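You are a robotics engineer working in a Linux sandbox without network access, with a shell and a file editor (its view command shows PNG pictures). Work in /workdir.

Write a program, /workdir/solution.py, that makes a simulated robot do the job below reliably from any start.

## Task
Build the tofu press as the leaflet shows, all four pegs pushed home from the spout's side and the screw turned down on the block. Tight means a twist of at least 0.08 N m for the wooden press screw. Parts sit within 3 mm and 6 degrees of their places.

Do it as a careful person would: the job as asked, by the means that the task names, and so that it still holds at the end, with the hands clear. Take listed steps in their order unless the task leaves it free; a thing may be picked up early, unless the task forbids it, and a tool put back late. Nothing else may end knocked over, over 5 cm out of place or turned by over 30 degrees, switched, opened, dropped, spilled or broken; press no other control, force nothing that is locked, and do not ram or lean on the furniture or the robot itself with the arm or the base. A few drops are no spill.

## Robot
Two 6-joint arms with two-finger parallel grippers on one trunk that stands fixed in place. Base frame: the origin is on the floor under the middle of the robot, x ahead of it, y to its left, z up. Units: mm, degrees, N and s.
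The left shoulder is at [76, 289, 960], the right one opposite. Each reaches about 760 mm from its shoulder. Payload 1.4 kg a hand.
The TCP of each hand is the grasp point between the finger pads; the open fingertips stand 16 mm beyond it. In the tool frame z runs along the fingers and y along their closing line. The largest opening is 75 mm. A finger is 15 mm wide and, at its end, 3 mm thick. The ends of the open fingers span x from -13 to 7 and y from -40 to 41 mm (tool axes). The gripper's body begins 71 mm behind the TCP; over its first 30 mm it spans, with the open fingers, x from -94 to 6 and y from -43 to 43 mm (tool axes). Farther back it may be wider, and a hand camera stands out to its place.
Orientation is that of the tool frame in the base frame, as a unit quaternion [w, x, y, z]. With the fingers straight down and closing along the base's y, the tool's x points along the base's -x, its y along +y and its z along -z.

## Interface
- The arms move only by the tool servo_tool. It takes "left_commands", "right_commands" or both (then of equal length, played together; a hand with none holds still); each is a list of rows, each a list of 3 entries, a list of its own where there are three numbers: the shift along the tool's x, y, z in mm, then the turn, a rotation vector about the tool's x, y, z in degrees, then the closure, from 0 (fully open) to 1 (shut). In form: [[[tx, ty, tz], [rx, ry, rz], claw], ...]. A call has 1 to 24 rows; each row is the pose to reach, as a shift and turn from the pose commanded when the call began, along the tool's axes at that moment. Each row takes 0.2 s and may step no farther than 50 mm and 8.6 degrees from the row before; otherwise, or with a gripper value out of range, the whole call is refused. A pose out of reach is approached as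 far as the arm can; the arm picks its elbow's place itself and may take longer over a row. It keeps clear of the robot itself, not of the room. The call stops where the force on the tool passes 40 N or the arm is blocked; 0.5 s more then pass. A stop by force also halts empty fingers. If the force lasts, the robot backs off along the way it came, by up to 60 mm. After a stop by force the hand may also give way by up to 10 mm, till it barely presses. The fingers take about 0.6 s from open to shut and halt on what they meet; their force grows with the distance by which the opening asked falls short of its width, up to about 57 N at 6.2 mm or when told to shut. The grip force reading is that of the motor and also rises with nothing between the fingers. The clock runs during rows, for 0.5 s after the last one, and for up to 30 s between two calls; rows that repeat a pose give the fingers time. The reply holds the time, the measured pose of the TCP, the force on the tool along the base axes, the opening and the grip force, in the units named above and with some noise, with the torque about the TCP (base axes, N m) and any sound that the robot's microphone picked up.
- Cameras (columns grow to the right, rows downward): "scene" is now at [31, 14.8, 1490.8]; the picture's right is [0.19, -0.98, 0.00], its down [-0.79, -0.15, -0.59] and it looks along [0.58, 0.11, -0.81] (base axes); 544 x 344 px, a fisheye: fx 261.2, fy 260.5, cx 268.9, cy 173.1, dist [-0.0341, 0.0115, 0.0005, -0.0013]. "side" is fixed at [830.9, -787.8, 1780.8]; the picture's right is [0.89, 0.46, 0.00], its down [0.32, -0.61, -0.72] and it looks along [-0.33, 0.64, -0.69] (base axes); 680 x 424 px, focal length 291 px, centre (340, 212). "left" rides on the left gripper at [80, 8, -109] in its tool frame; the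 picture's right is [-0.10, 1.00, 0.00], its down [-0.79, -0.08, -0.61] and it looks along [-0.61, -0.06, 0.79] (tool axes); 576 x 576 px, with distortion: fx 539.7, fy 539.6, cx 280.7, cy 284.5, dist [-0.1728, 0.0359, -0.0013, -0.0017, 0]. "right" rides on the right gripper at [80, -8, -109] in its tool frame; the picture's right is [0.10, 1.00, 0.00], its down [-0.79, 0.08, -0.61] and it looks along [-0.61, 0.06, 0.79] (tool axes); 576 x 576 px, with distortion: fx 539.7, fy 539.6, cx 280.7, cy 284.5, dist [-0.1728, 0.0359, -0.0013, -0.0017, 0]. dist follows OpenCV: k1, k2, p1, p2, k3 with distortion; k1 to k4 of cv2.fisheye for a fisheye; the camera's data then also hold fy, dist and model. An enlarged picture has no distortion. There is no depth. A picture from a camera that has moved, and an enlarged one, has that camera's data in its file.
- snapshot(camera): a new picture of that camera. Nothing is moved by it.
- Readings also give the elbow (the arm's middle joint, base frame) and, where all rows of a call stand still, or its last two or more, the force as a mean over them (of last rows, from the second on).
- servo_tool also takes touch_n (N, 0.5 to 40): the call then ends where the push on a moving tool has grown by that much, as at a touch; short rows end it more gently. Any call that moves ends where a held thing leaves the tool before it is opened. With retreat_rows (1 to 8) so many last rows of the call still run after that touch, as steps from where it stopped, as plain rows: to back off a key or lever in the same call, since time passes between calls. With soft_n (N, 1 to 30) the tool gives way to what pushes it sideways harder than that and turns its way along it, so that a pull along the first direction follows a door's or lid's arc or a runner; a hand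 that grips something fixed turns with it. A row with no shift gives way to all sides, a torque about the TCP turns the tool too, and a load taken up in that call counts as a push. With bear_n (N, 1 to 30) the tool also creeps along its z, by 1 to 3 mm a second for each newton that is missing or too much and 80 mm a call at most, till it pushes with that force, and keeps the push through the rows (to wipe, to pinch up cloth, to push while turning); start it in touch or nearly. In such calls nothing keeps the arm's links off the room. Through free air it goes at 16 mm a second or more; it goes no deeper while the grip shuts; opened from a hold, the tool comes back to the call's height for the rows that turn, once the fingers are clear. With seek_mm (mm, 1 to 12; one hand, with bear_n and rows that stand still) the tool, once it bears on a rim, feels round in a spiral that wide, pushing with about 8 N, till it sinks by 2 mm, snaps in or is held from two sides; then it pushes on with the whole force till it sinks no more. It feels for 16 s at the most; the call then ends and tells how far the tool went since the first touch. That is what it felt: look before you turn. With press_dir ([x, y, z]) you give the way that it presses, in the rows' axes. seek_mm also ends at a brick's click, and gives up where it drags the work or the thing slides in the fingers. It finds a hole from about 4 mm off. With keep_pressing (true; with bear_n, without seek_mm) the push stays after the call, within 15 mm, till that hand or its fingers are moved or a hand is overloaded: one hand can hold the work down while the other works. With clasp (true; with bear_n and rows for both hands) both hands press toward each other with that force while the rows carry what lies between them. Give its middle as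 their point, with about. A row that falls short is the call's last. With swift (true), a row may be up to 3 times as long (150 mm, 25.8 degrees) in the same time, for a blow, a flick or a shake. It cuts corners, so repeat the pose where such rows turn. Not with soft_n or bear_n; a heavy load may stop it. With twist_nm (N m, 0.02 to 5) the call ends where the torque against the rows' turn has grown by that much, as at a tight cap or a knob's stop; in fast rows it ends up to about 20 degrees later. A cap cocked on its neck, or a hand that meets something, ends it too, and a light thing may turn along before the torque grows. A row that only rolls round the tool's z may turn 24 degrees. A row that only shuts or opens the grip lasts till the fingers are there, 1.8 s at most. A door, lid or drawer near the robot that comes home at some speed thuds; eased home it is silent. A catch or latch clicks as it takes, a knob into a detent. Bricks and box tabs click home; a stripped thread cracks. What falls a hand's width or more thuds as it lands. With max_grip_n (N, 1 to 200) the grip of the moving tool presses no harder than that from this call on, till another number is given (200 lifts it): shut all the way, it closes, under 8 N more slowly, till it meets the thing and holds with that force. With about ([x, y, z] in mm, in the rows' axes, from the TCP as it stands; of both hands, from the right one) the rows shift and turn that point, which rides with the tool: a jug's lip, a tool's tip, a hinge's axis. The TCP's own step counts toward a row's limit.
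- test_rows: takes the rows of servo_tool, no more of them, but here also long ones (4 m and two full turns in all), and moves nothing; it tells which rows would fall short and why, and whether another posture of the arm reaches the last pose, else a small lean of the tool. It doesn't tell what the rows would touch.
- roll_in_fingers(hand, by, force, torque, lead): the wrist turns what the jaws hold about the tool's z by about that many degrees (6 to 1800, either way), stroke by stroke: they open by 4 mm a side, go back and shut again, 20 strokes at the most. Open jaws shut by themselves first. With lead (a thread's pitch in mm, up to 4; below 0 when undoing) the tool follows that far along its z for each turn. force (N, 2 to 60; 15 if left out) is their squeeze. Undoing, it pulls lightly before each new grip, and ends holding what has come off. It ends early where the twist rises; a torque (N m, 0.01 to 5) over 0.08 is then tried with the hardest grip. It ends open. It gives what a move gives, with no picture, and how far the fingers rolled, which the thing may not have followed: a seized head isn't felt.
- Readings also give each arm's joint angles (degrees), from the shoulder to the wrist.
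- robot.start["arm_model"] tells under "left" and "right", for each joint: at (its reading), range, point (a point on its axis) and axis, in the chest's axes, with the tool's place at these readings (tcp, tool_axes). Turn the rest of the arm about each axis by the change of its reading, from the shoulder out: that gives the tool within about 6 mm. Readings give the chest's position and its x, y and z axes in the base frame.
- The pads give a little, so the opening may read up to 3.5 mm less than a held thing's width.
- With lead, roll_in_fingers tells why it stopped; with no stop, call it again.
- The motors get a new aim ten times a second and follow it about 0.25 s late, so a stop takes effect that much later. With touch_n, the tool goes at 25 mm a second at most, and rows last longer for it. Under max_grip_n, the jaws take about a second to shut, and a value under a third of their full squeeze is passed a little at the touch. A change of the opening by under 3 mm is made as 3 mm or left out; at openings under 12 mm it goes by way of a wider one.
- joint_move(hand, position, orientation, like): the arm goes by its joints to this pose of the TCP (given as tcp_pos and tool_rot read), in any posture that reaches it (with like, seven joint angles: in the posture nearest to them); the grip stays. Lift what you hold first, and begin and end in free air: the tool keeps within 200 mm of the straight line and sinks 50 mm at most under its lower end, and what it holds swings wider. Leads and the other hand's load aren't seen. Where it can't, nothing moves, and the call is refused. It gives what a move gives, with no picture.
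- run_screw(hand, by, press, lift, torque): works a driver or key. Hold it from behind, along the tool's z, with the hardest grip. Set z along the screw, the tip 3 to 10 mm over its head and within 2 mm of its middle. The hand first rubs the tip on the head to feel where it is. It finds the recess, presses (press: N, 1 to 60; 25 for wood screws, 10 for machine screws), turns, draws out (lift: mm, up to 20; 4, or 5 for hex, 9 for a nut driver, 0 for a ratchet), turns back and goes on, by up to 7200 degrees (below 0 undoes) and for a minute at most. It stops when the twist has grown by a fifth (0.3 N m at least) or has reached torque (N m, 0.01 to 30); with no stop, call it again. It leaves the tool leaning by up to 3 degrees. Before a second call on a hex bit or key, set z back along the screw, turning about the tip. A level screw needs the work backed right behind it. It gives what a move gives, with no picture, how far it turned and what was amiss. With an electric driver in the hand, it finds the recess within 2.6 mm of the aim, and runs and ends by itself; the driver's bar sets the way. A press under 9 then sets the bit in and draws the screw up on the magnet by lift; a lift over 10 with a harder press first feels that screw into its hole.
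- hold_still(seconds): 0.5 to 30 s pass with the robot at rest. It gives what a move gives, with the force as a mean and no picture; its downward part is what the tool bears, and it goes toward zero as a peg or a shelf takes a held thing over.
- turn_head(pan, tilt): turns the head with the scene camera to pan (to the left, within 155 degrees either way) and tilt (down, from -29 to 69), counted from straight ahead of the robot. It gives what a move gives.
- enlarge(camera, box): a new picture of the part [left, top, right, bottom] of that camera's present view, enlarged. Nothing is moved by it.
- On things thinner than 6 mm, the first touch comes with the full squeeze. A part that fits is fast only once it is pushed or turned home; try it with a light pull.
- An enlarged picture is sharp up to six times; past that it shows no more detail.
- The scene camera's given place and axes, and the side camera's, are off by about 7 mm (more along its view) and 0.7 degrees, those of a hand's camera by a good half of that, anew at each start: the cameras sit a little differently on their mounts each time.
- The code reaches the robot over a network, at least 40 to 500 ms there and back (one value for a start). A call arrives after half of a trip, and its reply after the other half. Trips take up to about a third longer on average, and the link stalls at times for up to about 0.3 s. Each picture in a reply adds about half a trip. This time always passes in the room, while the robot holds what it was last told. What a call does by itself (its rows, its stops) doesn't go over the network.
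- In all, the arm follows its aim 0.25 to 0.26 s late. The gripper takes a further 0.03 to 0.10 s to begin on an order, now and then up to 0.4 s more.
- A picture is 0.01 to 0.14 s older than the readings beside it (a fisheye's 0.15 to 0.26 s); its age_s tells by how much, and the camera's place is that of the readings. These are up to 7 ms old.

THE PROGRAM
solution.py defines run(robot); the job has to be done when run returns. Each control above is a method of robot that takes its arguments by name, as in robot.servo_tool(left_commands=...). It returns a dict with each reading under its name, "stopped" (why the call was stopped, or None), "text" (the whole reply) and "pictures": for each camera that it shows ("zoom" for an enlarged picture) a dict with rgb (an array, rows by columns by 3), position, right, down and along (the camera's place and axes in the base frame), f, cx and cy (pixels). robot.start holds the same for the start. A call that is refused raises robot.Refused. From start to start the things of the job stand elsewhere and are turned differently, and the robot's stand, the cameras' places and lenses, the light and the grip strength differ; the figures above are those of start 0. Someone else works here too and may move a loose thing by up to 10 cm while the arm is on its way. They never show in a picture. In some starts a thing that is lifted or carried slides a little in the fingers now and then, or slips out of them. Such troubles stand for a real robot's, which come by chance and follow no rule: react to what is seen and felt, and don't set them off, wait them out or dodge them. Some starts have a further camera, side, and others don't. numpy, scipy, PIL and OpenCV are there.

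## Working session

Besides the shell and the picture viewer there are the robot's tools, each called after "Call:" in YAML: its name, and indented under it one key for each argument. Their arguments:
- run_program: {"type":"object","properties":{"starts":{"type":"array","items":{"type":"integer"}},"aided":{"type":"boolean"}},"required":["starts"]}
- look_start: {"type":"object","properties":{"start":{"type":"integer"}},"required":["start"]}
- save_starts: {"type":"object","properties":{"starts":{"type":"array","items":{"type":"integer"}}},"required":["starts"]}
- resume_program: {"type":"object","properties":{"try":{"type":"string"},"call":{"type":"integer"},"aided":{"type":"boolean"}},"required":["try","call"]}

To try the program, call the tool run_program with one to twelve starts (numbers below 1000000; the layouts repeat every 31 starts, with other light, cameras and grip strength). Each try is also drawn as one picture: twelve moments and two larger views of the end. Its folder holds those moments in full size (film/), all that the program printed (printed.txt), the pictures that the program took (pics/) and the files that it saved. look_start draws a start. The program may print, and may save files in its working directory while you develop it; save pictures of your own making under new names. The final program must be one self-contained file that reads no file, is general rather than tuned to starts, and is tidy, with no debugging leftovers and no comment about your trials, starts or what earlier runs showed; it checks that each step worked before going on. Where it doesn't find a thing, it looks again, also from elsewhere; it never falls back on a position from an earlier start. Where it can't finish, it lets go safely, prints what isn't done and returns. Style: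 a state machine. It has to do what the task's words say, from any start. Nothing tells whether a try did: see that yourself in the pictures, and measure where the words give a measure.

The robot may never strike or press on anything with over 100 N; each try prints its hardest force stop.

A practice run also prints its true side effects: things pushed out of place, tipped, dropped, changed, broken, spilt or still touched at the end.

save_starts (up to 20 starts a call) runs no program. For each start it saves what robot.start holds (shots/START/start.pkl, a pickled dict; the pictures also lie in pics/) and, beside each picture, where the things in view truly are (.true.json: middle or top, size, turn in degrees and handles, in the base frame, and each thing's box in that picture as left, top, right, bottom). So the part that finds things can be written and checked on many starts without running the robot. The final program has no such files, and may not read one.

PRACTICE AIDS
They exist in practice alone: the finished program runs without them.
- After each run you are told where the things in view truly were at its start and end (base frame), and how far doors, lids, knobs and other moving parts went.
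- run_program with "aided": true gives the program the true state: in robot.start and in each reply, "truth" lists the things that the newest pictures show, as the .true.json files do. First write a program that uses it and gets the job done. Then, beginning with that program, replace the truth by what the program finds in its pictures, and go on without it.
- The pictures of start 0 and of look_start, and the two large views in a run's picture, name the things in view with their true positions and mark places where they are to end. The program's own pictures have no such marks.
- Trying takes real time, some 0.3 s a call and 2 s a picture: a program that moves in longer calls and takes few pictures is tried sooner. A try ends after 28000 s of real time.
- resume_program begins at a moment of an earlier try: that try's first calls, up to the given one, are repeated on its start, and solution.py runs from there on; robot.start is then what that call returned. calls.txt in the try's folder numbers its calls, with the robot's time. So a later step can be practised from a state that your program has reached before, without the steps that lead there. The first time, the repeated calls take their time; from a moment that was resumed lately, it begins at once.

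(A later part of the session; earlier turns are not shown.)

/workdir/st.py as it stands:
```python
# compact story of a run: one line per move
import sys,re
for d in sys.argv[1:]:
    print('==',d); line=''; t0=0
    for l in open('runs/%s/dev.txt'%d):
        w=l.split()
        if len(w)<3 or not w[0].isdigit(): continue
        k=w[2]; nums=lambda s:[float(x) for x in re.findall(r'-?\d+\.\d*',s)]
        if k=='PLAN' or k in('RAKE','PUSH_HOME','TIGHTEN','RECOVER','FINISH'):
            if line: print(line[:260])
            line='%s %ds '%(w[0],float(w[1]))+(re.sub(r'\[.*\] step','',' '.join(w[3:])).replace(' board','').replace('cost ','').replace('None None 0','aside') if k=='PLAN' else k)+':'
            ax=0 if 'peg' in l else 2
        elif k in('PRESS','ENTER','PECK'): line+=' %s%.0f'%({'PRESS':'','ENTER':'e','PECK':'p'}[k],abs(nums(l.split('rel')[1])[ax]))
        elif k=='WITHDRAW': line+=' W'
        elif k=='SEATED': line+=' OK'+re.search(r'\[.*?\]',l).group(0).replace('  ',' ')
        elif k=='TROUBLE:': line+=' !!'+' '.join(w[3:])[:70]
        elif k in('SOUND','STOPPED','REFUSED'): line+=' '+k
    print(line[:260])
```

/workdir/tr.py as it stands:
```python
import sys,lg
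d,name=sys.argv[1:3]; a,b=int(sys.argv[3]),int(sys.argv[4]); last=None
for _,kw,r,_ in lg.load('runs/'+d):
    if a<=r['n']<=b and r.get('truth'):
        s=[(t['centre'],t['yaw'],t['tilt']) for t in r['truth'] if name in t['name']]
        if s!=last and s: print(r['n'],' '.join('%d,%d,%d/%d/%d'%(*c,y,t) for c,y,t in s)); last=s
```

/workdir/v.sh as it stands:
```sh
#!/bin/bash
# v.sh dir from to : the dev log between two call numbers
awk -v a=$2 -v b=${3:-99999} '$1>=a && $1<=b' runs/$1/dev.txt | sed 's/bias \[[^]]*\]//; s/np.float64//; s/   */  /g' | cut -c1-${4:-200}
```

Call:
run_program:
  starts: [33,36,38,39,42,44,46,47,48,49,50,34]
  aided: true

```text
start 33: the program ran to its end; ended at 1682 s after 979 calls; force stops 0; side effects: none; picture: runs/017_start33/film.png
truly, at the start (base frame, mm): tofu press base middle [502.0, -85.0, 771.0], turned -93.0 degrees; long side board middle [620.0, 225.0, 781.0], turned -90.0 degrees; long side board middle [565.0, 225.0, 781.0], turned -90.0 degrees; short end board middle [510.0, 270.0, 777.0], turned -90.0 degrees; short end board middle [455.0, 270.0, 777.0], turned -90.0 degrees; slatted drain grate middle [351.0, -366.0, 755.0], turned -91.0 degrees; press lid middle [454.0, -368.0, 776.0], turned -91.0 degrees; round pressure block middle [337.0, -8.0, 753.0], turned -81.0 degrees; press upright middle [599.0, -372.0, 757.0], turned -1.0 degrees; press upright middle [537.0, -371.0, 757.0], turned -1.0 degrees; cross beam middle [462.0, -500.0, 758.0], turned -1.0 degrees; locking peg middle [375.0, 327.0, 755.0], turned -90.0 degrees; locking peg middle [375.0, 283.0, 755.0], turned -90.0 degrees; locking peg middle [375.0, 239.0, 755.0], turned -90.0 degrees; locking peg middle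 [375.0, 195.0, 755.0], turned -90.0 degrees; wooden press screw middle [334.0, -161.0, 749.0], turned -80.0 degrees
truly, at the end (base frame, mm): tofu press base middle [451.0, -87.0, 771.0], turned -91.0 degrees; long side board middle [417.0, -87.0, 795.0], turned -91.0 degrees; long side board middle [509.0, -88.0, 795.0], turned -91.0 degrees; short end board middle [465.0, -16.0, 799.0], turned -1.0 degrees; short end board middle [463.0, -159.0, 799.0], turned -1.0 degrees; slatted drain grate middle [465.0, -87.0, 777.0], turned -91.0 degrees; press lid middle [464.0, -89.0, 814.0], turned 89.0 degrees; round pressure block middle [464.0, -90.0, 848.0], turned 178.0 degrees; press upright middle [461.0, -212.0, 840.0], turned 89.0 degrees; press upright middle [464.0, 38.0, 840.0], turned 89.0 degrees; cross beam middle [463.0, -87.0, 881.0], turned 89.0 degrees; locking peg middle [459.0, 38.0, 785.0], turned -90.0 degrees; locking peg middle [459.0, 38.0, 896.0], turned -91.0 degrees; locking peg middle [455.0, -212.0, 896.0], turned -92.0 degrees; locking peg middle [455.0, -211.0, 785.0], turned -91.0 degrees; wooden press screw middle [463.0, -87.0, 894.0], turned 49.0 degrees
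tighten: the screw is not where it was expected
tighten: the screw is not where it was expected
The press is built and its screw is tight.
steps 15 troubles 2 calls 979 clock 1681.3 cpu 232

start 36: the program ran to its end; ended at 2267 s after 1296 calls; force stops 0; side effects: none; picture: runs/017_start36/film.png
truly, at the start (base frame, mm): tofu press base middle [543.0, -90.0, 771.0], turned -87.0 degrees; long side board middle [610.0, 221.0, 781.0], turned -91.0 degrees; long side board middle [555.0, 222.0, 781.0], turned -91.0 degrees; short end board middle [501.0, 268.0, 777.0], turned -91.0 degrees; short end board middle [446.0, 270.0, 777.0], turned -91.0 degrees; slatted drain grate middle [360.0, -390.0, 755.0], turned -86.0 degrees; press lid middle [463.0, -383.0, 776.0], turned -86.0 degrees; round pressure block middle [468.0, 141.0, 760.0], turned -91.0 degrees; press upright middle [608.0, -376.0, 757.0], turned 4.0 degrees; press upright middle [546.0, -380.0, 757.0], turned 4.0 degrees; cross beam middle [482.0, -514.0, 758.0], turned 4.0 degrees; locking peg middle [367.0, 329.0, 755.0], turned -91.0 degrees; locking peg middle [366.0, 285.0, 755.0], turned -91.0 degrees; locking peg middle [365.0, 241.0, 755.0], turned -91.0 degrees; locking peg middle [364.0, 197.0, 755.0], turned -91.0 degrees; wooden press screw middle [346.0, -201.0, 749.0], turned -129.0 degrees
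truly, at the end (base frame, mm): tofu press base middle [458.0, -91.0, 771.0], turned -90.0 degrees; long side board middle [423.0, -92.0, 795.0], turned -90.0 degrees; long side board middle [516.0, -92.0, 795.0], turned -90.0 degrees; short end board middle [469.0, -20.0, 799.0], turned 0.0 degrees; short end board middle [469.0, -164.0, 799.0], turned 0.0 degrees; slatted drain grate middle [469.0, -92.0, 777.0], turned 90.0 degrees; press lid middle [471.0, -93.0, 814.0], turned 90.0 degrees; round pressure block middle [471.0, -93.0, 848.0], turned -71.0 degrees; press upright middle [469.0, -216.0, 840.0], turned 90.0 degrees; press upright middle [469.0, 34.0, 840.0], turned 90.0 degrees; cross beam middle [470.0, -90.0, 881.0], turned 90.0 degrees; locking peg middle [464.0, 33.0, 785.0], turned -90.0 degrees; locking peg middle [464.0, 35.0, 896.0], turned -90.0 degrees; locking peg middle [464.0, -215.0, 896.0], turned -91.0 degrees; locking peg middle [463.0, -216.0, 785.0], turned -90.0 degrees; wooden press screw middle [470.0, -90.0, 894.0], turned 151.0 degrees
fit: the end board does not go in
fit: the right arm was stopped: stopped in row 4 (right hand): the held thing left the tool; the commanded pose is now the measured one
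The press is built and its screw is tight.
steps 15 troubles 2 calls 1296 clock 2266.3 cpu 204

start 38: the program ran to its end; ended at 1841 s after 1036 calls; force stops 0; side effects: none; picture: runs/017_start38/film.png
truly, at the start (base frame, mm): tofu press base middle [532.0, 12.0, 771.0], turned -88.0 degrees; long side board middle [620.0, 325.0, 781.0], turned -90.0 degrees; long side board middle [565.0, 325.0, 781.0], turned -90.0 degrees; short end board middle [510.0, 370.0, 777.0], turned -90.0 degrees; short end board middle [455.0, 370.0, 777.0], turned -90.0 degrees; slatted drain grate middle [369.0, -279.0, 755.0], turned -91.0 degrees; press lid middle [472.0, -281.0, 776.0], turned -91.0 degrees; round pressure block middle [358.0, 106.0, 753.0], turned -24.0 degrees; press upright middle [617.0, -285.0, 757.0], turned -1.0 degrees; press upright middle [555.0, -284.0, 757.0], turned -1.0 degrees; cross beam middle [479.0, -413.0, 758.0], turned -1.0 degrees; locking peg middle [375.0, 427.0, 755.0], turned -90.0 degrees; locking peg middle [375.0, 383.0, 755.0], turned -90.0 degrees; locking peg middle [375.0, 339.0, 755.0], turned -90.0 degrees; locking peg middle [375.0, 295.0, 755.0], turned -90.0 degrees; wooden press screw middle [372.0, 183.0, 772.0], turned 114.0 degrees
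truly, at the end (base frame, mm): tofu press base middle [469.0, 25.0, 771.0], turned -88.0 degrees; long side board middle [434.0, 24.0, 795.0], turned -88.0 degrees; long side board middle [526.0, 26.0, 795.0], turned 92.0 degrees; short end board middle [478.0, 96.0, 799.0], turned 2.0 degrees; short end board middle [482.0, -47.0, 799.0], turned -178.0 degrees; slatted drain grate middle [480.0, 25.0, 777.0], turned -88.0 degrees; press lid middle [479.0, 26.0, 814.0], turned -88.0 degrees; round pressure block middle [480.0, 25.0, 848.0], turned -3.0 degrees; press upright middle [484.0, -99.0, 840.0], turned 92.0 degrees; press upright middle [477.0, 151.0, 840.0], turned 92.0 degrees; cross beam middle [481.0, 26.0, 881.0], turned 92.0 degrees; locking peg middle [471.0, 151.0, 896.0], turned -88.0 degrees; locking peg middle [479.0, -99.0, 896.0], turned -88.0 degrees; locking peg middle [471.0, 151.0, 785.0], turned -88.0 degrees; locking peg middle [478.0, -100.0, 785.0], turned -88.0 degrees; wooden press screw middle [481.0, 26.0, 894.0], turned 112.0 degrees
The press is built and its screw is tight.
steps 15 troubles 0 calls 1036 clock 1840.2 cpu 184

start 39: the program ran to its end; ended at 1679 s after 993 calls; force stops 0; side effects: none; picture: runs/017_start39/film.png
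truly, at the start (base frame, mm): tofu press base middle [575.0, 59.0, 771.0], turned -90.0 degrees; long side board middle [663.0, 373.0, 781.0], turned -91.0 degrees; long side board middle [608.0, 374.0, 781.0], turned -91.0 degrees; short end board middle [553.0, 419.0, 777.0], turned -91.0 degrees; short end board middle [498.0, 420.0, 777.0], turned -91.0 degrees; slatted drain grate middle [415.0, -232.0, 755.0], turned 85.0 degrees; press lid middle [511.0, -232.0, 776.0], turned -94.0 degrees; round pressure block middle [370.0, 170.0, 753.0], turned 18.0 degrees; press upright middle [656.0, -243.0, 757.0], turned -4.0 degrees; press upright middle [594.0, -239.0, 757.0], turned -4.0 degrees; cross beam middle [513.0, -364.0, 758.0], turned -4.0 degrees; locking peg middle [419.0, 478.0, 755.0], turned -91.0 degrees; locking peg middle [419.0, 434.0, 755.0], turned -91.0 degrees; locking peg middle [418.0, 390.0, 755.0], turned -91.0 degrees; locking peg middle [418.0, 346.0, 755.0], turned -91.0 degrees; wooden press screw middle [384.0, 52.0, 749.0], turned 57.0 degrees
truly, at the end (base frame, mm): tofu press base middle [463.0, 56.0, 771.0], turned -93.0 degrees; long side board middle [429.0, 58.0, 795.0], turned -94.0 degrees; long side board middle [520.0, 52.0, 795.0], turned -94.0 degrees; short end board middle [478.0, 127.0, 799.0], turned 177.0 degrees; short end board middle [469.0, -16.0, 799.0], turned 177.0 degrees; slatted drain grate middle [475.0, 55.0, 777.0], turned 86.0 degrees; press lid middle [475.0, 57.0, 814.0], turned -94.0 degrees; round pressure block middle [475.0, 57.0, 848.0], turned 64.0 degrees; press upright middle [467.0, -70.0, 840.0], turned 87.0 degrees; press upright middle [481.0, 180.0, 840.0], turned 87.0 degrees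; cross beam middle [475.0, 56.0, 881.0], turned 87.0 degrees; locking peg middle [461.0, -69.0, 785.0], turned -93.0 degrees; locking peg middle [476.0, 181.0, 896.0], turned -93.0 degrees; locking peg middle [475.0, 180.0, 785.0], turned -93.0 degrees; locking peg middle [461.0, -69.0, 896.0], turned -93.0 degrees; wooden press screw middle [475.0, 56.0, 894.0], turned 127.0 degrees
The press is built and its screw is tight.
steps 15 troubles 0 calls 993 clock 1677.5 cpu 180

start 42: the program ran to its end; ended at 1199 s after 658 calls; force stops 0; side effects: tofu peg is still touched; picture: runs/017_start42/film.png
truly, at the start (base frame, mm): tofu press base middle [535.0, -89.0, 771.0], turned -88.0 degrees; long side board middle [620.0, 225.0, 781.0], turned -90.0 degrees; long side board middle [565.0, 225.0, 781.0], turned -90.0 degrees; short end board middle [510.0, 270.0, 777.0], turned -90.0 degrees; short end board middle [455.0, 270.0, 777.0], turned -90.0 degrees; slatted drain grate middle [349.0, -371.0, 755.0], turned -88.0 degrees; press lid middle [452.0, -368.0, 776.0], turned -88.0 degrees; round pressure block middle [355.0, -51.0, 753.0], turned 73.0 degrees; press upright middle [597.0, -365.0, 757.0], turned 2.0 degrees; press upright middle [535.0, -367.0, 757.0], turned 2.0 degrees; cross beam middle [466.0, -499.0, 758.0], turned 2.0 degrees; locking peg middle [375.0, 327.0, 755.0], turned -90.0 degrees; locking peg middle [375.0, 283.0, 755.0], turned -90.0 degrees; locking peg middle [375.0, 239.0, 755.0], turned -90.0 degrees; locking peg middle [375.0, 195.0, 755.0], turned -90.0 degrees; wooden press screw middle [288.0, 120.0, 749.0], turned -117.0 degrees
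truly, at the end (base frame, mm): tofu press base middle [453.0, -63.0, 771.0], turned -88.0 degrees; long side board middle [418.0, -65.0, 795.0], turned -88.0 degrees; long side board middle [510.0, -61.0, 795.0], turned -88.0 degrees; short end board middle [461.0, 9.0, 799.0], turned 2.0 degrees; short end board middle [466.0, -134.0, 799.0], turned 2.0 degrees; slatted drain grate middle [463.0, -64.0, 777.0], turned 92.0 degrees; press lid middle [463.0, -63.0, 814.0], turned 92.0 degrees; round pressure block middle [463.0, -63.0, 848.0], turned -55.0 degrees; press upright middle [467.0, -187.0, 840.0], turned 92.0 degrees; press upright middle [458.0, 63.0, 840.0], turned 92.0 degrees; cross beam middle [461.0, -61.0, 882.0], turned 92.0 degrees; locking peg middle [453.0, 62.0, 785.0], turned -89.0 degrees; locking peg middle [457.0, -188.0, 896.0], turned -90.0 degrees; locking peg middle [448.0, 61.0, 896.0], turned 95.0 degrees; locking peg middle [463.0, -188.0, 785.0], turned -87.0 degrees; wooden press screw middle [288.0, 120.0, 749.0], turned -117.0 degrees
fit: the long board does not go in
choose: the beam is out of reach
fetch: the left hand has met something on its way to the screw
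fetch: the left hand has met something on its way to the screw
fetch: the left hand has met something on its way to the screw
fetch: the left hand has met something on its way to the screw
Not done: screw not fitted, screw not tight
steps 14 troubles 6 calls 658 clock 1198.7 cpu 203

start 44: the program ran to its end; ended at 2409 s after 1424 calls; force stops 0; side effects: none; picture: runs/017_start44/film.png
truly, at the start (base frame, mm): tofu press base middle [573.0, -49.0, 771.0], turned -89.0 degrees; long side board middle [670.0, 275.0, 781.0], turned -90.0 degrees; long side board middle [615.0, 275.0, 781.0], turned -90.0 degrees; short end board middle [560.0, 320.0, 777.0], turned -90.0 degrees; short end board middle [505.0, 320.0, 777.0], turned -90.0 degrees; slatted drain grate middle [414.0, -316.0, 755.0], turned -91.0 degrees; press lid middle [517.0, -317.0, 776.0], turned -91.0 degrees; round pressure block middle [359.0, 53.0, 753.0], turned -94.0 degrees; press upright middle [662.0, -322.0, 757.0], turned -1.0 degrees; press upright middle [600.0, -321.0, 757.0], turned -1.0 degrees; cross beam middle [525.0, -450.0, 758.0], turned -1.0 degrees; locking peg middle [425.0, 377.0, 755.0], turned -90.0 degrees; locking peg middle [425.0, 333.0, 755.0], turned -90.0 degrees; locking peg middle [425.0, 289.0, 755.0], turned -90.0 degrees; locking peg middle [425.0, 245.0, 755.0], turned -90.0 degrees; wooden press screw middle [479.0, 513.0, 749.0], turned -157.0 degrees
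truly, at the end (base frame, mm): tofu press base middle [453.0, -57.0, 771.0], turned -91.0 degrees; long side board middle [419.0, -56.0, 795.0], turned -92.0 degrees; long side board middle [511.0, -59.0, 795.0], turned -92.0 degrees; short end board middle [467.0, 14.0, 799.0], turned 178.0 degrees; short end board middle [462.0, -129.0, 799.0], turned 178.0 degrees; slatted drain grate middle [466.0, -56.0, 777.0], turned -91.0 degrees; press lid middle [466.0, -59.0, 814.0], turned -92.0 degrees; round pressure block middle [466.0, -58.0, 848.0], turned 155.0 degrees; press upright middle [462.0, -182.0, 840.0], turned 89.0 degrees; press upright middle [467.0, 68.0, 840.0], turned 89.0 degrees; cross beam middle [465.0, -57.0, 881.0], turned 89.0 degrees; locking peg middle [456.0, -182.0, 896.0], turned -91.0 degrees; locking peg middle [456.0, -182.0, 785.0], turned -91.0 degrees; locking peg middle [462.0, 68.0, 785.0], turned -92.0 degrees; locking peg middle [462.0, 67.0, 896.0], turned -91.0 degrees; wooden press screw middle [465.0, -57.0, 894.0], turned 68.0 degrees
fit: the end board does not go in
fit: the end board does not go in
fit: the end board does not go in
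fetch: the peg is not where it was expected
fetch: the peg is not where it was expected
The press is built and its screw is tight.
steps 15 troubles 5 calls 1424 clock 2408.5 cpu 373

start 46: the program ran to its end; ended at 1654 s after 1024 calls; force stops 0; side effects: none; picture: runs/017_start46/film.png
truly, at the start (base frame, mm): tofu press base middle [574.0, 9.0, 771.0], turned -94.0 degrees; long side board middle [670.0, 325.0, 781.0], turned -90.0 degrees; long side board middle [615.0, 325.0, 781.0], turned -90.0 degrees; short end board middle [560.0, 370.0, 777.0], turned -90.0 degrees; short end board middle [505.0, 370.0, 777.0], turned -90.0 degrees; slatted drain grate middle [422.0, -265.0, 755.0], turned -90.0 degrees; press lid middle [525.0, -265.0, 776.0], turned -90.0 degrees; round pressure block middle [384.0, 63.0, 753.0], turned 149.0 degrees; press upright middle [670.0, -267.0, 757.0], turned 0.0 degrees; press upright middle [608.0, -267.0, 757.0], turned 0.0 degrees; cross beam middle [535.0, -397.0, 758.0], turned 0.0 degrees; locking peg middle [425.0, 427.0, 755.0], turned -90.0 degrees; locking peg middle [425.0, 383.0, 755.0], turned -90.0 degrees; locking peg middle [425.0, 339.0, 755.0], turned -90.0 degrees; locking peg middle [425.0, 295.0, 755.0], turned -90.0 degrees; wooden press screw middle [470.0, 539.0, 749.0], turned -74.0 degrees
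truly, at the end (base frame, mm): tofu press base middle [449.0, -6.0, 771.0], turned -93.0 degrees; long side board middle [415.0, -5.0, 795.0], turned -93.0 degrees; long side board middle [507.0, -10.0, 795.0], turned -93.0 degrees; short end board middle [466.0, 64.0, 799.0], turned 177.0 degrees; short end board middle [458.0, -79.0, 799.0], turned 177.0 degrees; slatted drain grate middle [462.0, -6.0, 777.0], turned -93.0 degrees; press lid middle [462.0, -6.0, 814.0], turned -93.0 degrees; round pressure block middle [462.0, -7.0, 848.0], turned 125.0 degrees; press upright middle [453.0, -132.0, 840.0], turned 87.0 degrees; press upright middle [467.0, 118.0, 840.0], turned 87.0 degrees; cross beam middle [461.0, -7.0, 881.0], turned 87.0 degrees; locking peg middle [448.0, -131.0, 785.0], turned -94.0 degrees; locking peg middle [462.0, 118.0, 896.0], turned -93.0 degrees; locking peg middle [462.0, 118.0, 785.0], turned -93.0 degrees; locking peg middle [448.0, -131.0, 896.0], turned -93.0 degrees; wooden press screw middle [461.0, -7.0, 894.0], turned 87.0 degrees
The press is built and its screw is tight.
steps 15 troubles 0 calls 1024 clock 1652.8 cpu 165

start 47: the program ran to its end; ended at 960 s after 516 calls; force stops 0; side effects: none; picture: runs/017_start47/film.png
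truly, at the start (base frame, mm): tofu press base middle [536.0, -35.0, 771.0], turned -86.0 degrees; long side board middle [620.0, 275.0, 781.0], turned -90.0 degrees; long side board middle [565.0, 275.0, 781.0], turned -90.0 degrees; short end board middle [510.0, 320.0, 777.0], turned -90.0 degrees; short end board middle [455.0, 320.0, 777.0], turned -90.0 degrees; slatted drain grate middle [357.0, -365.0, 755.0], turned -80.0 degrees; press lid middle [456.0, -338.0, 776.0], turned -89.0 degrees; round pressure block middle [360.0, -51.0, 753.0], turned -78.0 degrees; press upright middle [601.0, -338.0, 757.0], turned 1.0 degrees; press upright middle [539.0, -339.0, 757.0], turned 1.0 degrees; cross beam middle [467.0, -469.0, 758.0], turned 1.0 degrees; locking peg middle [375.0, 377.0, 755.0], turned -90.0 degrees; locking peg middle [375.0, 333.0, 755.0], turned -90.0 degrees; locking peg middle [375.0, 289.0, 755.0], turned -90.0 degrees; locking peg middle [375.0, 245.0, 755.0], turned -90.0 degrees; wooden press screw middle [277.0, 372.0, 749.0], turned 85.0 degrees
truly, at the end (base frame, mm): tofu press base middle [447.0, -51.0, 771.0], turned -90.0 degrees; long side board middle [412.0, -52.0, 795.0], turned -90.0 degrees; long side board middle [504.0, -52.0, 795.0], turned -90.0 degrees; short end board middle [458.0, 19.0, 799.0], turned 0.0 degrees; short end board middle [458.0, -124.0, 799.0], turned 180.0 degrees; slatted drain grate middle [458.0, -54.0, 777.0], turned 90.0 degrees; press lid middle [458.0, -54.0, 814.0], turned -90.0 degrees; round pressure block middle [458.0, -54.0, 848.0], turned -129.0 degrees; press upright middle [458.0, -176.0, 840.0], turned 90.0 degrees; press upright middle [459.0, 73.0, 840.0], turned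 90.0 degrees; cross beam middle [467.0, -469.0, 758.0], turned 1.0 degrees; locking peg middle [375.0, 377.0, 755.0], turned -90.0 degrees; locking peg middle [375.0, 333.0, 755.0], turned -90.0 degrees; locking peg middle [375.0, 289.0, 755.0], turned -90.0 degrees; locking peg middle [366.0, 468.0, 747.0], turned -20.0 degrees; wooden press screw middle [277.0, 372.0, 749.0], turned 85.0 degrees
fit: the end board does not go in
fetch: the peg is not where it was expected
fetch: the peg is not where it was expected
fetch: the peg is not where it was expected
fetch: the peg is not where it was expected
fetch: the peg is not where it was expected
Not done: peg not fitted, peg not fitted, beam not fitted, peg not fitted, peg not fitted, screw not fitted, screw not tight
steps 9 troubles 6 calls 516 clock 957.8 cpu 178

start 48: the program ran to its end; ended at 2090 s after 975 calls; force stops 0; side effects: none; picture: runs/017_start48/film.png
truly, at the start (base frame, mm): tofu press base middle [566.0, -43.0, 771.0], turned -88.0 degrees; long side board middle [656.0, 281.0, 781.0], turned -89.0 degrees; long side board middle [601.0, 280.0, 781.0], turned -89.0 degrees; short end board middle [545.0, 324.0, 777.0], turned -89.0 degrees; short end board middle [490.0, 323.0, 777.0], turned -89.0 degrees; slatted drain grate middle [422.0, -315.0, 755.0], turned -90.0 degrees; press lid middle [525.0, -315.0, 776.0], turned -90.0 degrees; round pressure block middle [517.0, 196.0, 760.0], turned -89.0 degrees; press upright middle [670.0, -317.0, 757.0], turned 0.0 degrees; press upright middle [608.0, -317.0, 757.0], turned 0.0 degrees; cross beam middle [535.0, -447.0, 758.0], turned 0.0 degrees; locking peg middle [409.0, 379.0, 755.0], turned -89.0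 degrees; locking peg middle [410.0, 335.0, 755.0], turned -89.0 degrees; locking peg middle [411.0, 291.0, 755.0], turned -89.0 degrees; locking peg middle [411.0, 247.0, 755.0], turned -89.0 degrees; wooden press screw middle [385.0, -102.0, 749.0], turned 94.0 degrees
truly, at the end (base frame, mm): tofu press base middle [469.0, -49.0, 771.0], turned -90.0 degrees; long side board middle [434.0, -49.0, 795.0], turned -90.0 degrees; long side board middle [526.0, -49.0, 795.0], turned -90.0 degrees; short end board middle [479.0, 23.0, 799.0], turned 1.0 degrees; short end board middle [479.0, -120.0, 799.0], turned -179.0 degrees; slatted drain grate middle [479.0, -49.0, 777.0], turned -90.0 degrees; press lid middle [479.0, -48.0, 814.0], turned -90.0 degrees; round pressure block middle [479.0, -47.0, 848.0], turned -89.0 degrees; press upright middle [480.0, -174.0, 840.0], turned 90.0 degrees; press upright middle [479.0, 77.0, 840.0], turned 90.0 degrees; cross beam middle [480.0, -48.0, 881.0], turned 90.0 degrees; locking peg middle [475.0, -174.0, 785.0], turned -90.0 degrees; locking peg middle [473.0, 76.0, 785.0], turned -90.0 degrees; locking peg middle [475.0, -173.0, 896.0], turned -90.0 degrees; locking peg middle [473.0, 77.0, 896.0], turned -90.0 degrees; wooden press screw middle [480.0, -48.0, 894.0], turned 130.0 degrees
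tighten: the screw is not where it was expected
The press is built and its screw is tight.
steps 15 troubles 1 calls 975 clock 2088.4 cpu 252

start 49: the program ran to its end; ended at 1552 s after 940 calls; force stops 0; side effects: none; picture: runs/017_start49/film.png
truly, at the start (base frame, mm): tofu press base middle [510.0, -140.0, 771.0], turned -89.0 degrees; long side board middle [612.0, 186.0, 781.0], turned -87.0 degrees; long side board middle [557.0, 183.0, 781.0], turned -87.0 degrees; short end board middle [500.0, 226.0, 777.0], turned -87.0 degrees; short end board middle [445.0, 223.0, 777.0], turned -87.0 degrees; slatted drain grate middle [363.0, -438.0, 755.0], turned -90.0 degrees; press lid middle [466.0, -437.0, 776.0], turned -90.0 degrees; round pressure block middle [476.0, 97.0, 760.0], turned -87.0 degrees; press upright middle [611.0, -438.0, 757.0], turned 0.0 degrees; press upright middle [549.0, -438.0, 757.0], turned 0.0 degrees; cross beam middle [477.0, -569.0, 758.0], turned 0.0 degrees; locking peg middle [363.0, 277.0, 755.0], turned -87.0 degrees; locking peg middle [365.0, 233.0, 755.0], turned -87.0 degrees; locking peg middle [366.0, 189.0, 755.0], turned -87.0 degrees; locking peg middle [368.0, 145.0, 755.0], turned -87.0 degrees; wooden press screw middle [351.0, -269.0, 749.0], turned -1.0 degrees
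truly, at the end (base frame, mm): tofu press base middle [460.0, -138.0, 771.0], turned -87.0 degrees; long side board middle [425.0, -140.0, 795.0], turned -88.0 degrees; long side board middle [517.0, -136.0, 795.0], turned -88.0 degrees; short end board middle [468.0, -66.0, 799.0], turned 2.0 degrees; short end board middle [473.0, -209.0, 799.0], turned -177.0 degrees; slatted drain grate middle [471.0, -137.0, 777.0], turned 92.0 degrees; press lid middle [470.0, -136.0, 814.0], turned 92.0 degrees; round pressure block middle [469.0, -136.0, 848.0], turned -76.0 degrees; press upright middle [476.0, -262.0, 840.0], turned 93.0 degrees; press upright middle [465.0, -12.0, 840.0], turned 93.0 degrees; cross beam middle [471.0, -137.0, 881.0], turned 93.0 degrees; locking peg middle [460.0, -12.0, 896.0], turned -88.0 degrees; locking peg middle [471.0, -262.0, 896.0], turned -89.0 degrees; locking peg middle [460.0, -13.0, 785.0], turned -87.0 degrees; locking peg middle [471.0, -262.0, 785.0], turned -88.0 degrees; wooden press screw middle [471.0, -137.0, 894.0], turned 133.0 degrees
choose: the upright is out of reach
choose: the upright is out of reach
The press is built and its screw is tight.
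steps 15 troubles 2 calls 940 clock 1551.2 cpu 196

start 50: the program ran to its end; ended at 1789 s after 1066 calls; force stops 0; side effects: none; picture: runs/017_start50/film.png
truly, at the start (base frame, mm): tofu press base middle [511.0, -37.0, 771.0], turned -86.0 degrees; long side board middle [608.0, 279.0, 781.0], turned -91.0 degrees; long side board middle [553.0, 280.0, 781.0], turned -91.0 degrees; short end board middle [499.0, 326.0, 777.0], turned -91.0 degrees; short end board middle [444.0, 327.0, 777.0], turned -91.0 degrees; slatted drain grate middle [364.0, -321.0, 755.0], turned -91.0 degrees; press lid middle [467.0, -323.0, 776.0], turned -91.0 degrees; round pressure block middle [467.0, 199.0, 760.0], turned -91.0 degrees; press upright middle [612.0, -327.0, 757.0], turned -1.0 degrees; press upright middle [550.0, -326.0, 757.0], turned -1.0 degrees; cross beam middle [475.0, -455.0, 758.0], turned -1.0 degrees; locking peg middle [365.0, 386.0, 755.0], turned -91.0 degrees; locking peg middle [364.0, 342.0, 755.0], turned -91.0 degrees; locking peg middle [364.0, 298.0, 755.0], turned -91.0 degrees; locking peg middle [363.0, 254.0, 755.0], turned -91.0 degrees; wooden press screw middle [338.0, 35.0, 749.0], turned -123.0 degrees
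truly, at the end (base frame, mm): tofu press base middle [447.0, -61.0, 771.0], turned -91.0 degrees; long side board middle [413.0, -60.0, 795.0], turned -91.0 degrees; long side board middle [505.0, -63.0, 795.0], turned -91.0 degrees; short end board middle [460.0, 10.0, 799.0], turned 179.0 degrees; short end board middle [457.0, -133.0, 799.0], turned 178.0 degrees; slatted drain grate middle [459.0, -63.0, 777.0], turned -92.0 degrees; press lid middle [458.0, -63.0, 814.0], turned 88.0 degrees; round pressure block middle [458.0, -63.0, 848.0], turned -82.0 degrees; press upright middle [456.0, -186.0, 840.0], turned 89.0 degrees; press upright middle [461.0, 64.0, 840.0], turned 89.0 degrees; cross beam middle [459.0, -61.0, 881.0], turned 89.0 degrees; locking peg middle [456.0, 63.0, 896.0], turned -91.0 degrees; locking peg middle [455.0, 64.0, 785.0], turned -92.0 degrees; locking peg middle [450.0, -186.0, 896.0], turned -91.0 degrees; locking peg middle [450.0, -186.0, 785.0], turned -92.0 degrees; wooden press screw middle [459.0, -61.0, 894.0], turned 89.0 degrees
fit: the grate does not go in
The press is built and its screw is tight.
steps 15 troubles 1 calls 1066 clock 1787.9 cpu 186

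start 34: the program ran to its end; ended at 382 s after 159 calls; force stops 0; side effects: none; picture: runs/017_start34/film.png
truly, at the start (base frame, mm): tofu press base middle [570.0, 10.0, 771.0], turned -90.0 degrees; long side board middle [670.0, 325.0, 781.0], turned -90.0 degrees; long side board middle [615.0, 325.0, 781.0], turned -90.0 degrees; short end board middle [560.0, 370.0, 777.0], turned -90.0 degrees; short end board middle [505.0, 370.0, 777.0], turned -90.0 degrees; slatted drain grate middle [392.0, -112.0, 748.0], turned -176.0 degrees; press lid middle [508.0, -276.0, 776.0], turned -93.0 degrees; round pressure block middle [408.0, 4.0, 753.0], turned 51.0 degrees; press upright middle [653.0, -286.0, 757.0], turned -3.0 degrees; press upright middle [591.0, -283.0, 757.0], turned -3.0 degrees; cross beam middle [510.0, -408.0, 758.0], turned -3.0 degrees; locking peg middle [425.0, 427.0, 755.0], turned -90.0 degrees; locking peg middle [425.0, 383.0, 755.0], turned -90.0 degrees; locking peg middle [425.0, 339.0, 755.0], turned -90.0 degrees; locking peg middle [425.0, 295.0, 755.0], turned -90.0 degrees; wooden press screw middle [397.0, 104.0, 749.0], turned -113.0 degrees
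truly, at the end (base frame, mm): tofu press base middle [465.0, 17.0, 771.0], turned -92.0 degrees; long side board middle [523.0, 15.0, 795.0], turned -92.0 degrees; long side board middle [592.0, 326.0, 777.0], turned -90.0 degrees; short end board middle [556.0, 370.0, 778.0], turned -90.0 degrees; short end board middle [505.0, 370.0, 777.0], turned -90.0 degrees; slatted drain grate middle [441.0, -532.0, 748.0], turned 90.0 degrees; press lid middle [508.0, -276.0, 776.0], turned -93.0 degrees; round pressure block middle [399.0, 589.0, 753.0], turned -40.0 degrees; press upright middle [653.0, -286.0, 757.0], turned -3.0 degrees; press upright middle [591.0, -283.0, 757.0], turned -3.0 degrees; cross beam middle [510.0, -408.0, 758.0], turned -3.0 degrees; locking peg middle [425.0, 427.0, 755.0], turned -90.0 degrees; locking peg middle [425.0, 383.0, 755.0], turned -90.0 degrees; locking peg middle [425.0, 339.0, 755.0], turned -90.0 degrees; locking peg middle [425.0, 295.0, 755.0], turned -90.0 degrees; wooden press screw middle [409.0, 519.0, 749.0], turned -150.0 degrees
fetch: the left arm was stopped: stopped in row 6 (left hand): the held thing left the tool; the commanded pose is now the measured one
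choose: the long board is out of reach
choose: the long board is out of reach
choose: the long board is out of reach
choose: the long board is out of reach
choose: the long board is out of reach
Not done: long board not fitted, end board not fitted, end board not fitted, grate not fitted, lid not fitted, block not fitted, upright not fitted, upright not fitted, peg not fitted, peg not fitted, beam not fitted, peg not fitted, peg not fitted, screw not fitted, screw not tight
steps 1 troubles 6 calls 159 clock 301.2 cpu 160
```

```bash
cd /workdir; python st.py 017_start42 017_start47 017_start34 | cut -c1-200
```

```text
== 017_start42
22 69s block left 2.7 w45  aside:
41 107s base left 1.9 w49  aside:
54 131s long left 0.3 w12  0 (-1, -1) 0: e17 18 6 4 3 W e4 2 W e6 5 W e10 7 7 6 W !!the long board does not go in
124 273s RECOVER:
133 293s RECOVER:
142 301s base left 1.9 w49  aside:
154 342s long left 0.3 w12  0 (-1, -1) 0: e12 6 5 7 5 W e8 6 0 OK[-0.  0.3 0.3]
196 410s long left 1.3 w17  1 (-1, -1) 0: e2 1 OK[0.1 0.5 0.3]
222 449s end left 2.7 w12  2 (1, 1) 0: e55 41 20 1 OK[-0.7 0.7 0.4]
250 499s end left 0.2 w12  3 (1, 1) 0: e54 44 31 30 29 29 22 17 0 OK[-0.4 0.9 0.9]
286 553s grate right 3.7 w14  4 (-1, -1) 0: e53 48 33 17 0 OK[-1.3 -1.2 -0.2]
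314 605s lid right 0.1 w20  5 (-1, -1) 0: e36 28 11 1 OK[-1.4 0.9 -0.5]
341 656s block left 1.3 w45  6 (1, 1) 0: e6 1 OK[-1.1 0.3 -0.6]
367 703s upright right 3.9 w34  7 (1, -1) 0: e36 25 10 2 OK[1. 0.1 0.3]
396 755s RAKE:
404 772s upright right 3.3 w34  8 (1, -1) 0: e32 22 3 1 OK[ 0.5 -0.1 0.3]
434 818s peg right 6.4 w16  9 (1, 1) 12: e46 38 34 18 14 OK[-14.2 -1.1 -1.2]
463 864s PUSH_HOME:
474 890s peg left 4.3 w16  10 (1, 1) 12: e44 34 15 14 OK[-12.1 -0.3 -1.1]
500 932s PUSH_HOME: !!the beam is out of reach
512 958s RECOVER:
522 970s beam right 4.2 w42  11 (-1, 1) 0: e47 34 17 0 OK[0.5 0.1 0.3]
548 1015s peg left 3.2 w16  12 (1, 1) 0: e35 25 7 5 OK[ 0.3 -0.9 -1. ]
574 1055s peg left 2.3 w16  13 (1, 1) 0: e32 24 4 5 OK[ 1.  0.5 -0.8]
599 1091s screw left 7.3 w57  aside: !!the left hand has met something on its way to the screw
607 1106s RECOVER:
616 1114s screw left 7.4 w57  aside: !!the left hand has met something on its way to the screw
624 1135s RECOVER:
633 1143s screw left 10.2 w57  aside: !!the left hand has met something on its way to the screw
641 1166s RECOVER:
650 1174s screw left 10.4 w57  aside: !!the left hand has met something on its way to the screw
== 017_start47
21 56s block left 2.7 w45  aside:
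40 96s base left 1.9 w49  aside:
55 123s long left 1.3 w17  0 (1, -1) 0: e8 8 3 1 OK[0.1 0.4 0.3]
85 167s long left 1.3 w17  1 (-1, -1) 0: e0 1 OK[ 0. -0.1 0.2]
109 205s end left 1.3 w12  2 (1, 1) 0: e56 49 29 22 3 1 W e56 49 33 31 W e56 48 32 31 31 31 30 30 31 31 30 30 30 31 30 30 W e58 50 34 27 30 30 29 28 30 28 29 29 28 28 28 28 W !!the end board does not 
198 358s RECOVER:
207 378s RECOVER:
216 385s long right 0.3 w12  0 (-1, -1) 0: e2 0 OK[-0.2 0.5 0.4]
239 428s end left 0.2 w12  2 (1, 1) 0: e54 43 20 0 OK[-0.2 -0.6 0.6]
265 474s end left 0.2 w12  3 (1, 1) 0: e56 45 24 6 0 OK[-0.3 -0.5 0.5]
291 515s grate right 3.7 w14  4 (-1, -1) 0: e50 40 21 2 OK[ 0.2 -0.7 -0.8]
317 564s lid right 0.1 w20  5 (-1, -1) 0: e35 22 2 OK[ 0.1 -0.8 -1.1]
343 604s block left 1.3 w45  6 (1, 1) 0: e4 1 OK[ 0.3 -1.7 -0.1]
372 652s upright right 3.9 w34  7 (1, -1) 0: e34 23 5 0 OK[ 0.5 -0.2 0.3]
401 704s RAKE:
412 726s upright right 4.0 w34  8 (1, -1) 0: e33 25 7 0 OK[0.9 0.1 0.1]
437 767s peg left 10.6 w16  aside:
455 803s peg left 8.0 w16  9 (1, 1) 12: !!the peg is not where it was expected
460 811s RECOVER:
469 820s peg left 7.6 w16  9 (1, 1) 12: !!the peg is not where it was expected
474 835s RECOVER:
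483 844s peg left 10.0 w16  9 (1, 1) 12: !!the peg is not where it was expected
488 876s RECOVER:
497 886s peg left 9.8 w16  9 (1, 1) 12: !!the peg is not where it was expected
502 916s RECOVER:
511 926s peg left 12.2 w16  9 (1, 1) 12: !!the peg is not where it was expected
== 017_start34
21 68s grate right 6.6 w14  aside:
38 98s screw left 6.4 w57  aside:
55 137s block left 2.7 w45  aside:
75 180s base left 1.9 w49  aside:
88 206s long left 1.3 w17  0 (1, -1) 0: STOPPED !!the left arm was stopped: stopped in row 6 (left hand): the held thing
98 222s RECOVER:
107 229s long left 1.7 w17  0 (-1, 1) 0: e2 0 OK[ 0.2 -0.  0.5] !!the long board is out of reach
131 290s RECOVER: !!the long board is out of reach
141 301s RECOVER: !!the long board is out of reach
147 301s RECOVER: !!the long board is out of reach
153 301s RECOVER: !!the long board is out of reach
```

```bash
cd /workdir && ./v.sh 017_start47 448 462 200; ls runs/017_start47/ov | awk '$1>"0448" && $1<"0475"' | tr '\n' ' '; python tr.py 017_start47 peg 450 460 | tail -3; cat sh.py
```

```text
 448  795.6  move l 20 err [-0.5 -0.4 -0.4] [-0.  0.1  0.1]  F [-0.5  0.  -0.6]  w 16.0
 449  795.6  look left 0.1s left:53 peg:76 peg:71 hand [-1.8 -1.2 -0.3][ 0.  0.1 -0.2] | 
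 450  797.8  move l 4 err [-0.1  0.3  0.8] [-0.  -0.1  0.1]  F [-0.6 -0.8 -0.1]  w 16.0
 451  799.5  move l 4 err [ 0.1 -0.1  2.6] [ 0.1 -0.1 -0.1]  F [-1.3 -0.4  1.9]  w 16.0
 453  801.7  jaws ((36.0),) -> 36.0 hand [0.7 0.4 0.5][-0.  -0.2 -0.1]
 454  803.8  move l 6 err [ 0.6  0.2 -1.6] [ 0.2 -0.1  0. ]  F [-0.3 -0.2  0.5]  w 36.0
 455  803.8  look left 0.1s left:51 peg:82 peg:82 hand [-0.8  0.3  0.1][-0.  -0.  0.1] | 
 455  803.8 CHOOSE
 455  803.8 PLAN peg left cost 8.0 w16 [369.4 435.1 760.9] [ 0.2  0.5 -0.8] step 9 (1, 1) 12
 455  803.8 FETCH
 456  808.0  move l 8 err [ 1.5 -1.  1.2] [-0.3 -0.1 -0.1]  F [-0.3  0.5 -0.3]  w 36.0
 457  808.0  look left 0.8s left:50 screw:70 peg:60 peg:41 hand [-1.4 -0.7  0.5][-0.  0.1 -0.3] | 
 458  811.2  move l 6 err [-0.1 -2.1  0.3] [-0.  -0.3 -0.1]  F [-0.7  0.3 -0.1]  w 36.0
 459  811.2  look left 1.0s left:54 screw:62 peg:60 peg!24 hand [ 0.1 -0.6  0.3][-0.  0.1 -0.3] | 
 460  811.2  look head 0.1s left:65 screw:79 peg:84 peg:70  | 
 460  811.2 TROUBLE: the peg is not where it was expected
 460  811.2 TROUBLE
 460  811.2 RECOVER
 462  816.2  move l 6 err [ 0.7  1.3 -0.2] [ 0.4 -0.2 -0. ]  F [-0.4  0.1  0.7]  w 36.0
0449.jpg 0455.jpg 0457.jpg 0459.jpg 0460.jpg 0467_s.jpg 0468.jpg 0469.jpg 0471.jpg 0473.jpg 0474.jpg 450 375,377,755/-90/90 375,333,755/-90/90 375,289,755/-90/90 366,467,755/-20/91
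451 375,377,755/-90/90 375,333,755/-90/90 375,289,755/-90/90 365,467,749/-20/91
453 375,377,755/-90/90 375,333,755/-90/90 375,289,755/-90/90 366,468,747/-20/85
import sys,cv2,lg
d=sys.argv[1]; cols=int(sys.argv[2]); sc=float(sys.argv[3])
import glob
ims=[cv2.imread(sorted(glob.glob('runs/%s/ov/%04d*.jpg'%(d,int(n))))[0])[:,:,::-1] for n in sys.argv[4:]]
ims=[cv2.resize(i,None,fx=576/i.shape[0],fy=576/i.shape[0],interpolation=cv2.INTER_AREA) for i in ims]
lg.sheet(ims,cols,'m',sc)
```

```bash
cd /workdir && python sh.py 017_start47 3 0.8 449 455 457 459 460 473
```

```text
(no output)
```

View /workdir/pics/m.png

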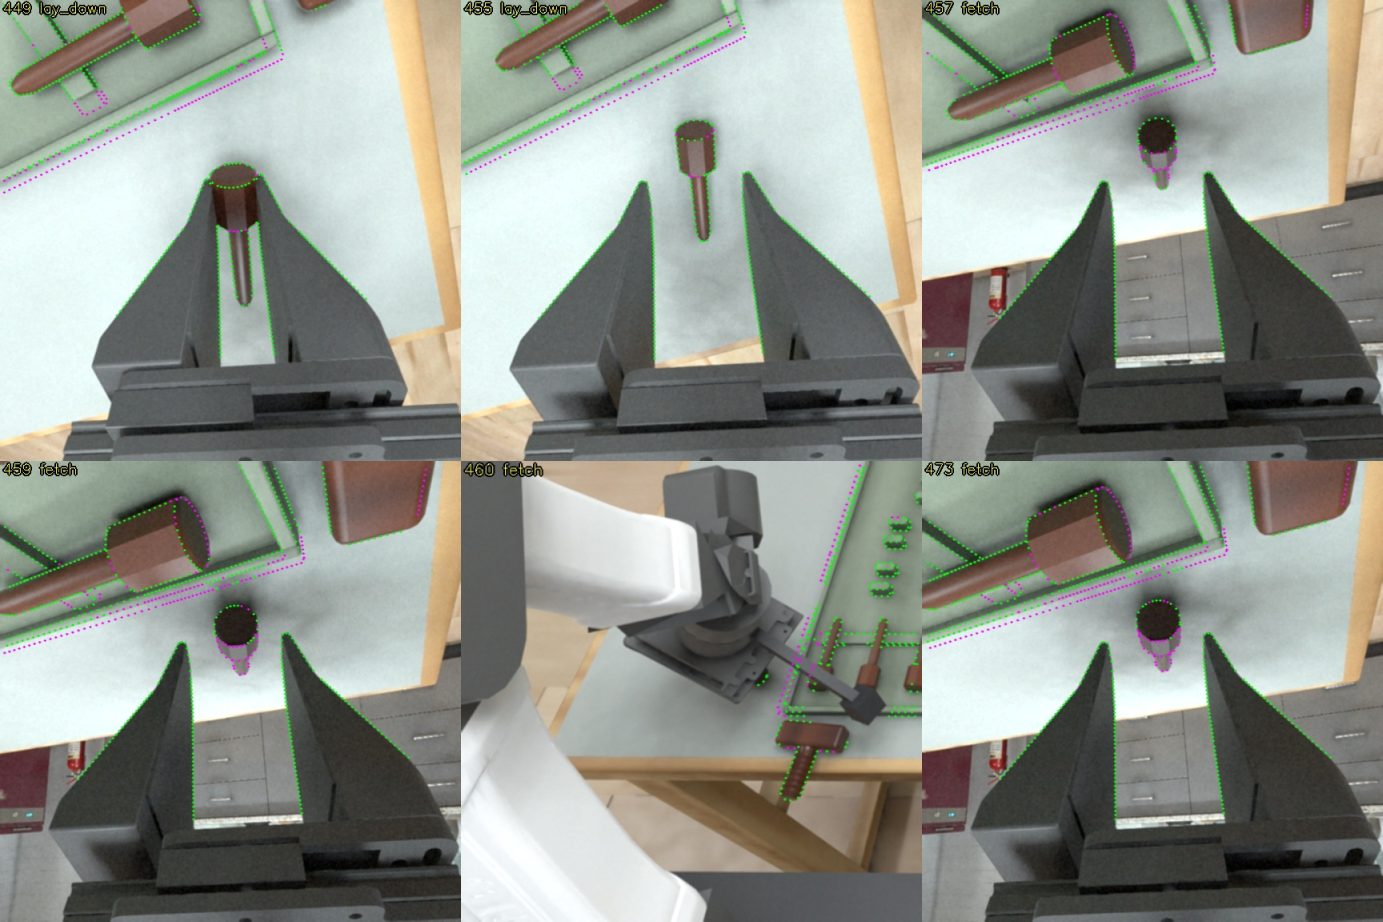

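```bash
cd /workdir && grep -h -B3 "TROUBLE: the \(screw\|peg\) is not" runs/017_start33/dev.txt runs/017_start48/dev.txt runs/017_start44/dev.txt | cut -c1-220
```

```text
 609 1077.0     move r 22 err [0.6 0.2 1.8] [-0.  -0.1 -0.1]  bias [-0.   0.  -0.1 -0.2 -0.  -0.1] F [2.5 2.4 0.9] Tz 0.0 w 75.1
 610 1077.0   look right 1.0s left:64 base:83 beam:74 uprig:87 lid:86 long:83 end:84 screw!34 block:45 peg:50 hand [ 0.8 -0.2  0.2][-0.1 -0.3  0.1] | 
 611 1077.0   look head 0.2s base:89 beam:69 uprig:82 uprig:64 lid:91 long:95 end:92 end:94 block:56 peg:66 peg:57 peg:65  | 
 611 1077.0 TROUBLE: the screw is not where it was expected
--
 621 1097.3     move r 22 err [ 1.1 -0.8  0.2] [-0.3 -0.  -0. ]  bias [ 0.1  0.1 -0.1 -0.2  0.   0. ] F [-0.4 -0.5 -0.5] Tz 0.01 w 75.1
 622 1097.3   look right 1.0s left:64 base:88 beam:79 uprig:74 lid:77 long:78 end:80 screw!32 block:61 peg:77 hand [ 0.4  0.1 -0.7][ 0.  -0.1 -0.1] | 
 623 1097.3   look head 0.2s base:88 beam:84 uprig:75 uprig:61 lid:90 long:94 end:90 end:94 block:59 peg:68 peg:61 peg:63  | 
 623 1097.3 TROUBLE: the screw is not where it was expected
--
 635 1363.8     move r 6 err [-0.5  0.5 -3.8] [-0.3  0.4 -0.1]  bias [-0.1  0.  -0.4  0.3  0.  -0. ] F [1.7 1.5 0.5] Tz 0.0 w 75.0
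 636 1363.8   look right 1.5s base:87 beam:87 uprig:89 lid:86 long:79 end:94 screw!33 block:56 peg:78 hand [-1.   0.7 -0.1][0.  0.1 0.2] | 
 637 1363.8   look head 1.4s base:51 beam:70 uprig:73 lid:88 long:79 end:80 end:88 block:66  | 
 637 1363.8 TROUBLE: the screw is not where it was expected
--
 758 1277.4     move l 6 err [-0.5  0.2  1.3] [-0.  -0.  -0.1]  bias [ 0.   0.2  0.2 -0.8  0.1  0.1] F [-0.3  0.  -0.3]  w 35.7
 759 1277.4   look left 1.0s left:72 peg:40 peg!35 peg!30 hand [ 0.1 -0.2 -0.4][-0.1 -0.3  0.1] | 
 760 1277.4   look head 0.2s left:82 peg:80 peg:84 peg:81  | 
 760 1277.4 TROUBLE: the peg is not where it was expected
--
 772 1313.4     move l 6 err [ 0.  -0.6  0.6] [ 0.1 -0.1  0.2]  bias [-0.   0.3 -0.  -0.5 -0.1 -0. ] F [ 0.2 -0.5 -0.1]  w 35.7
 773 1313.4   look left 0.6s left:71 screw!23 peg:38 peg!31 peg!29 hand [ 0.3 -0.9 -0.5][-0.1 -0.  -0. ] | 
 774 1313.4   look head 0.1s left:82 peg:80 peg:84 peg:82  | 
 774 1313.4 TROUBLE: the peg is not where it was expected
```

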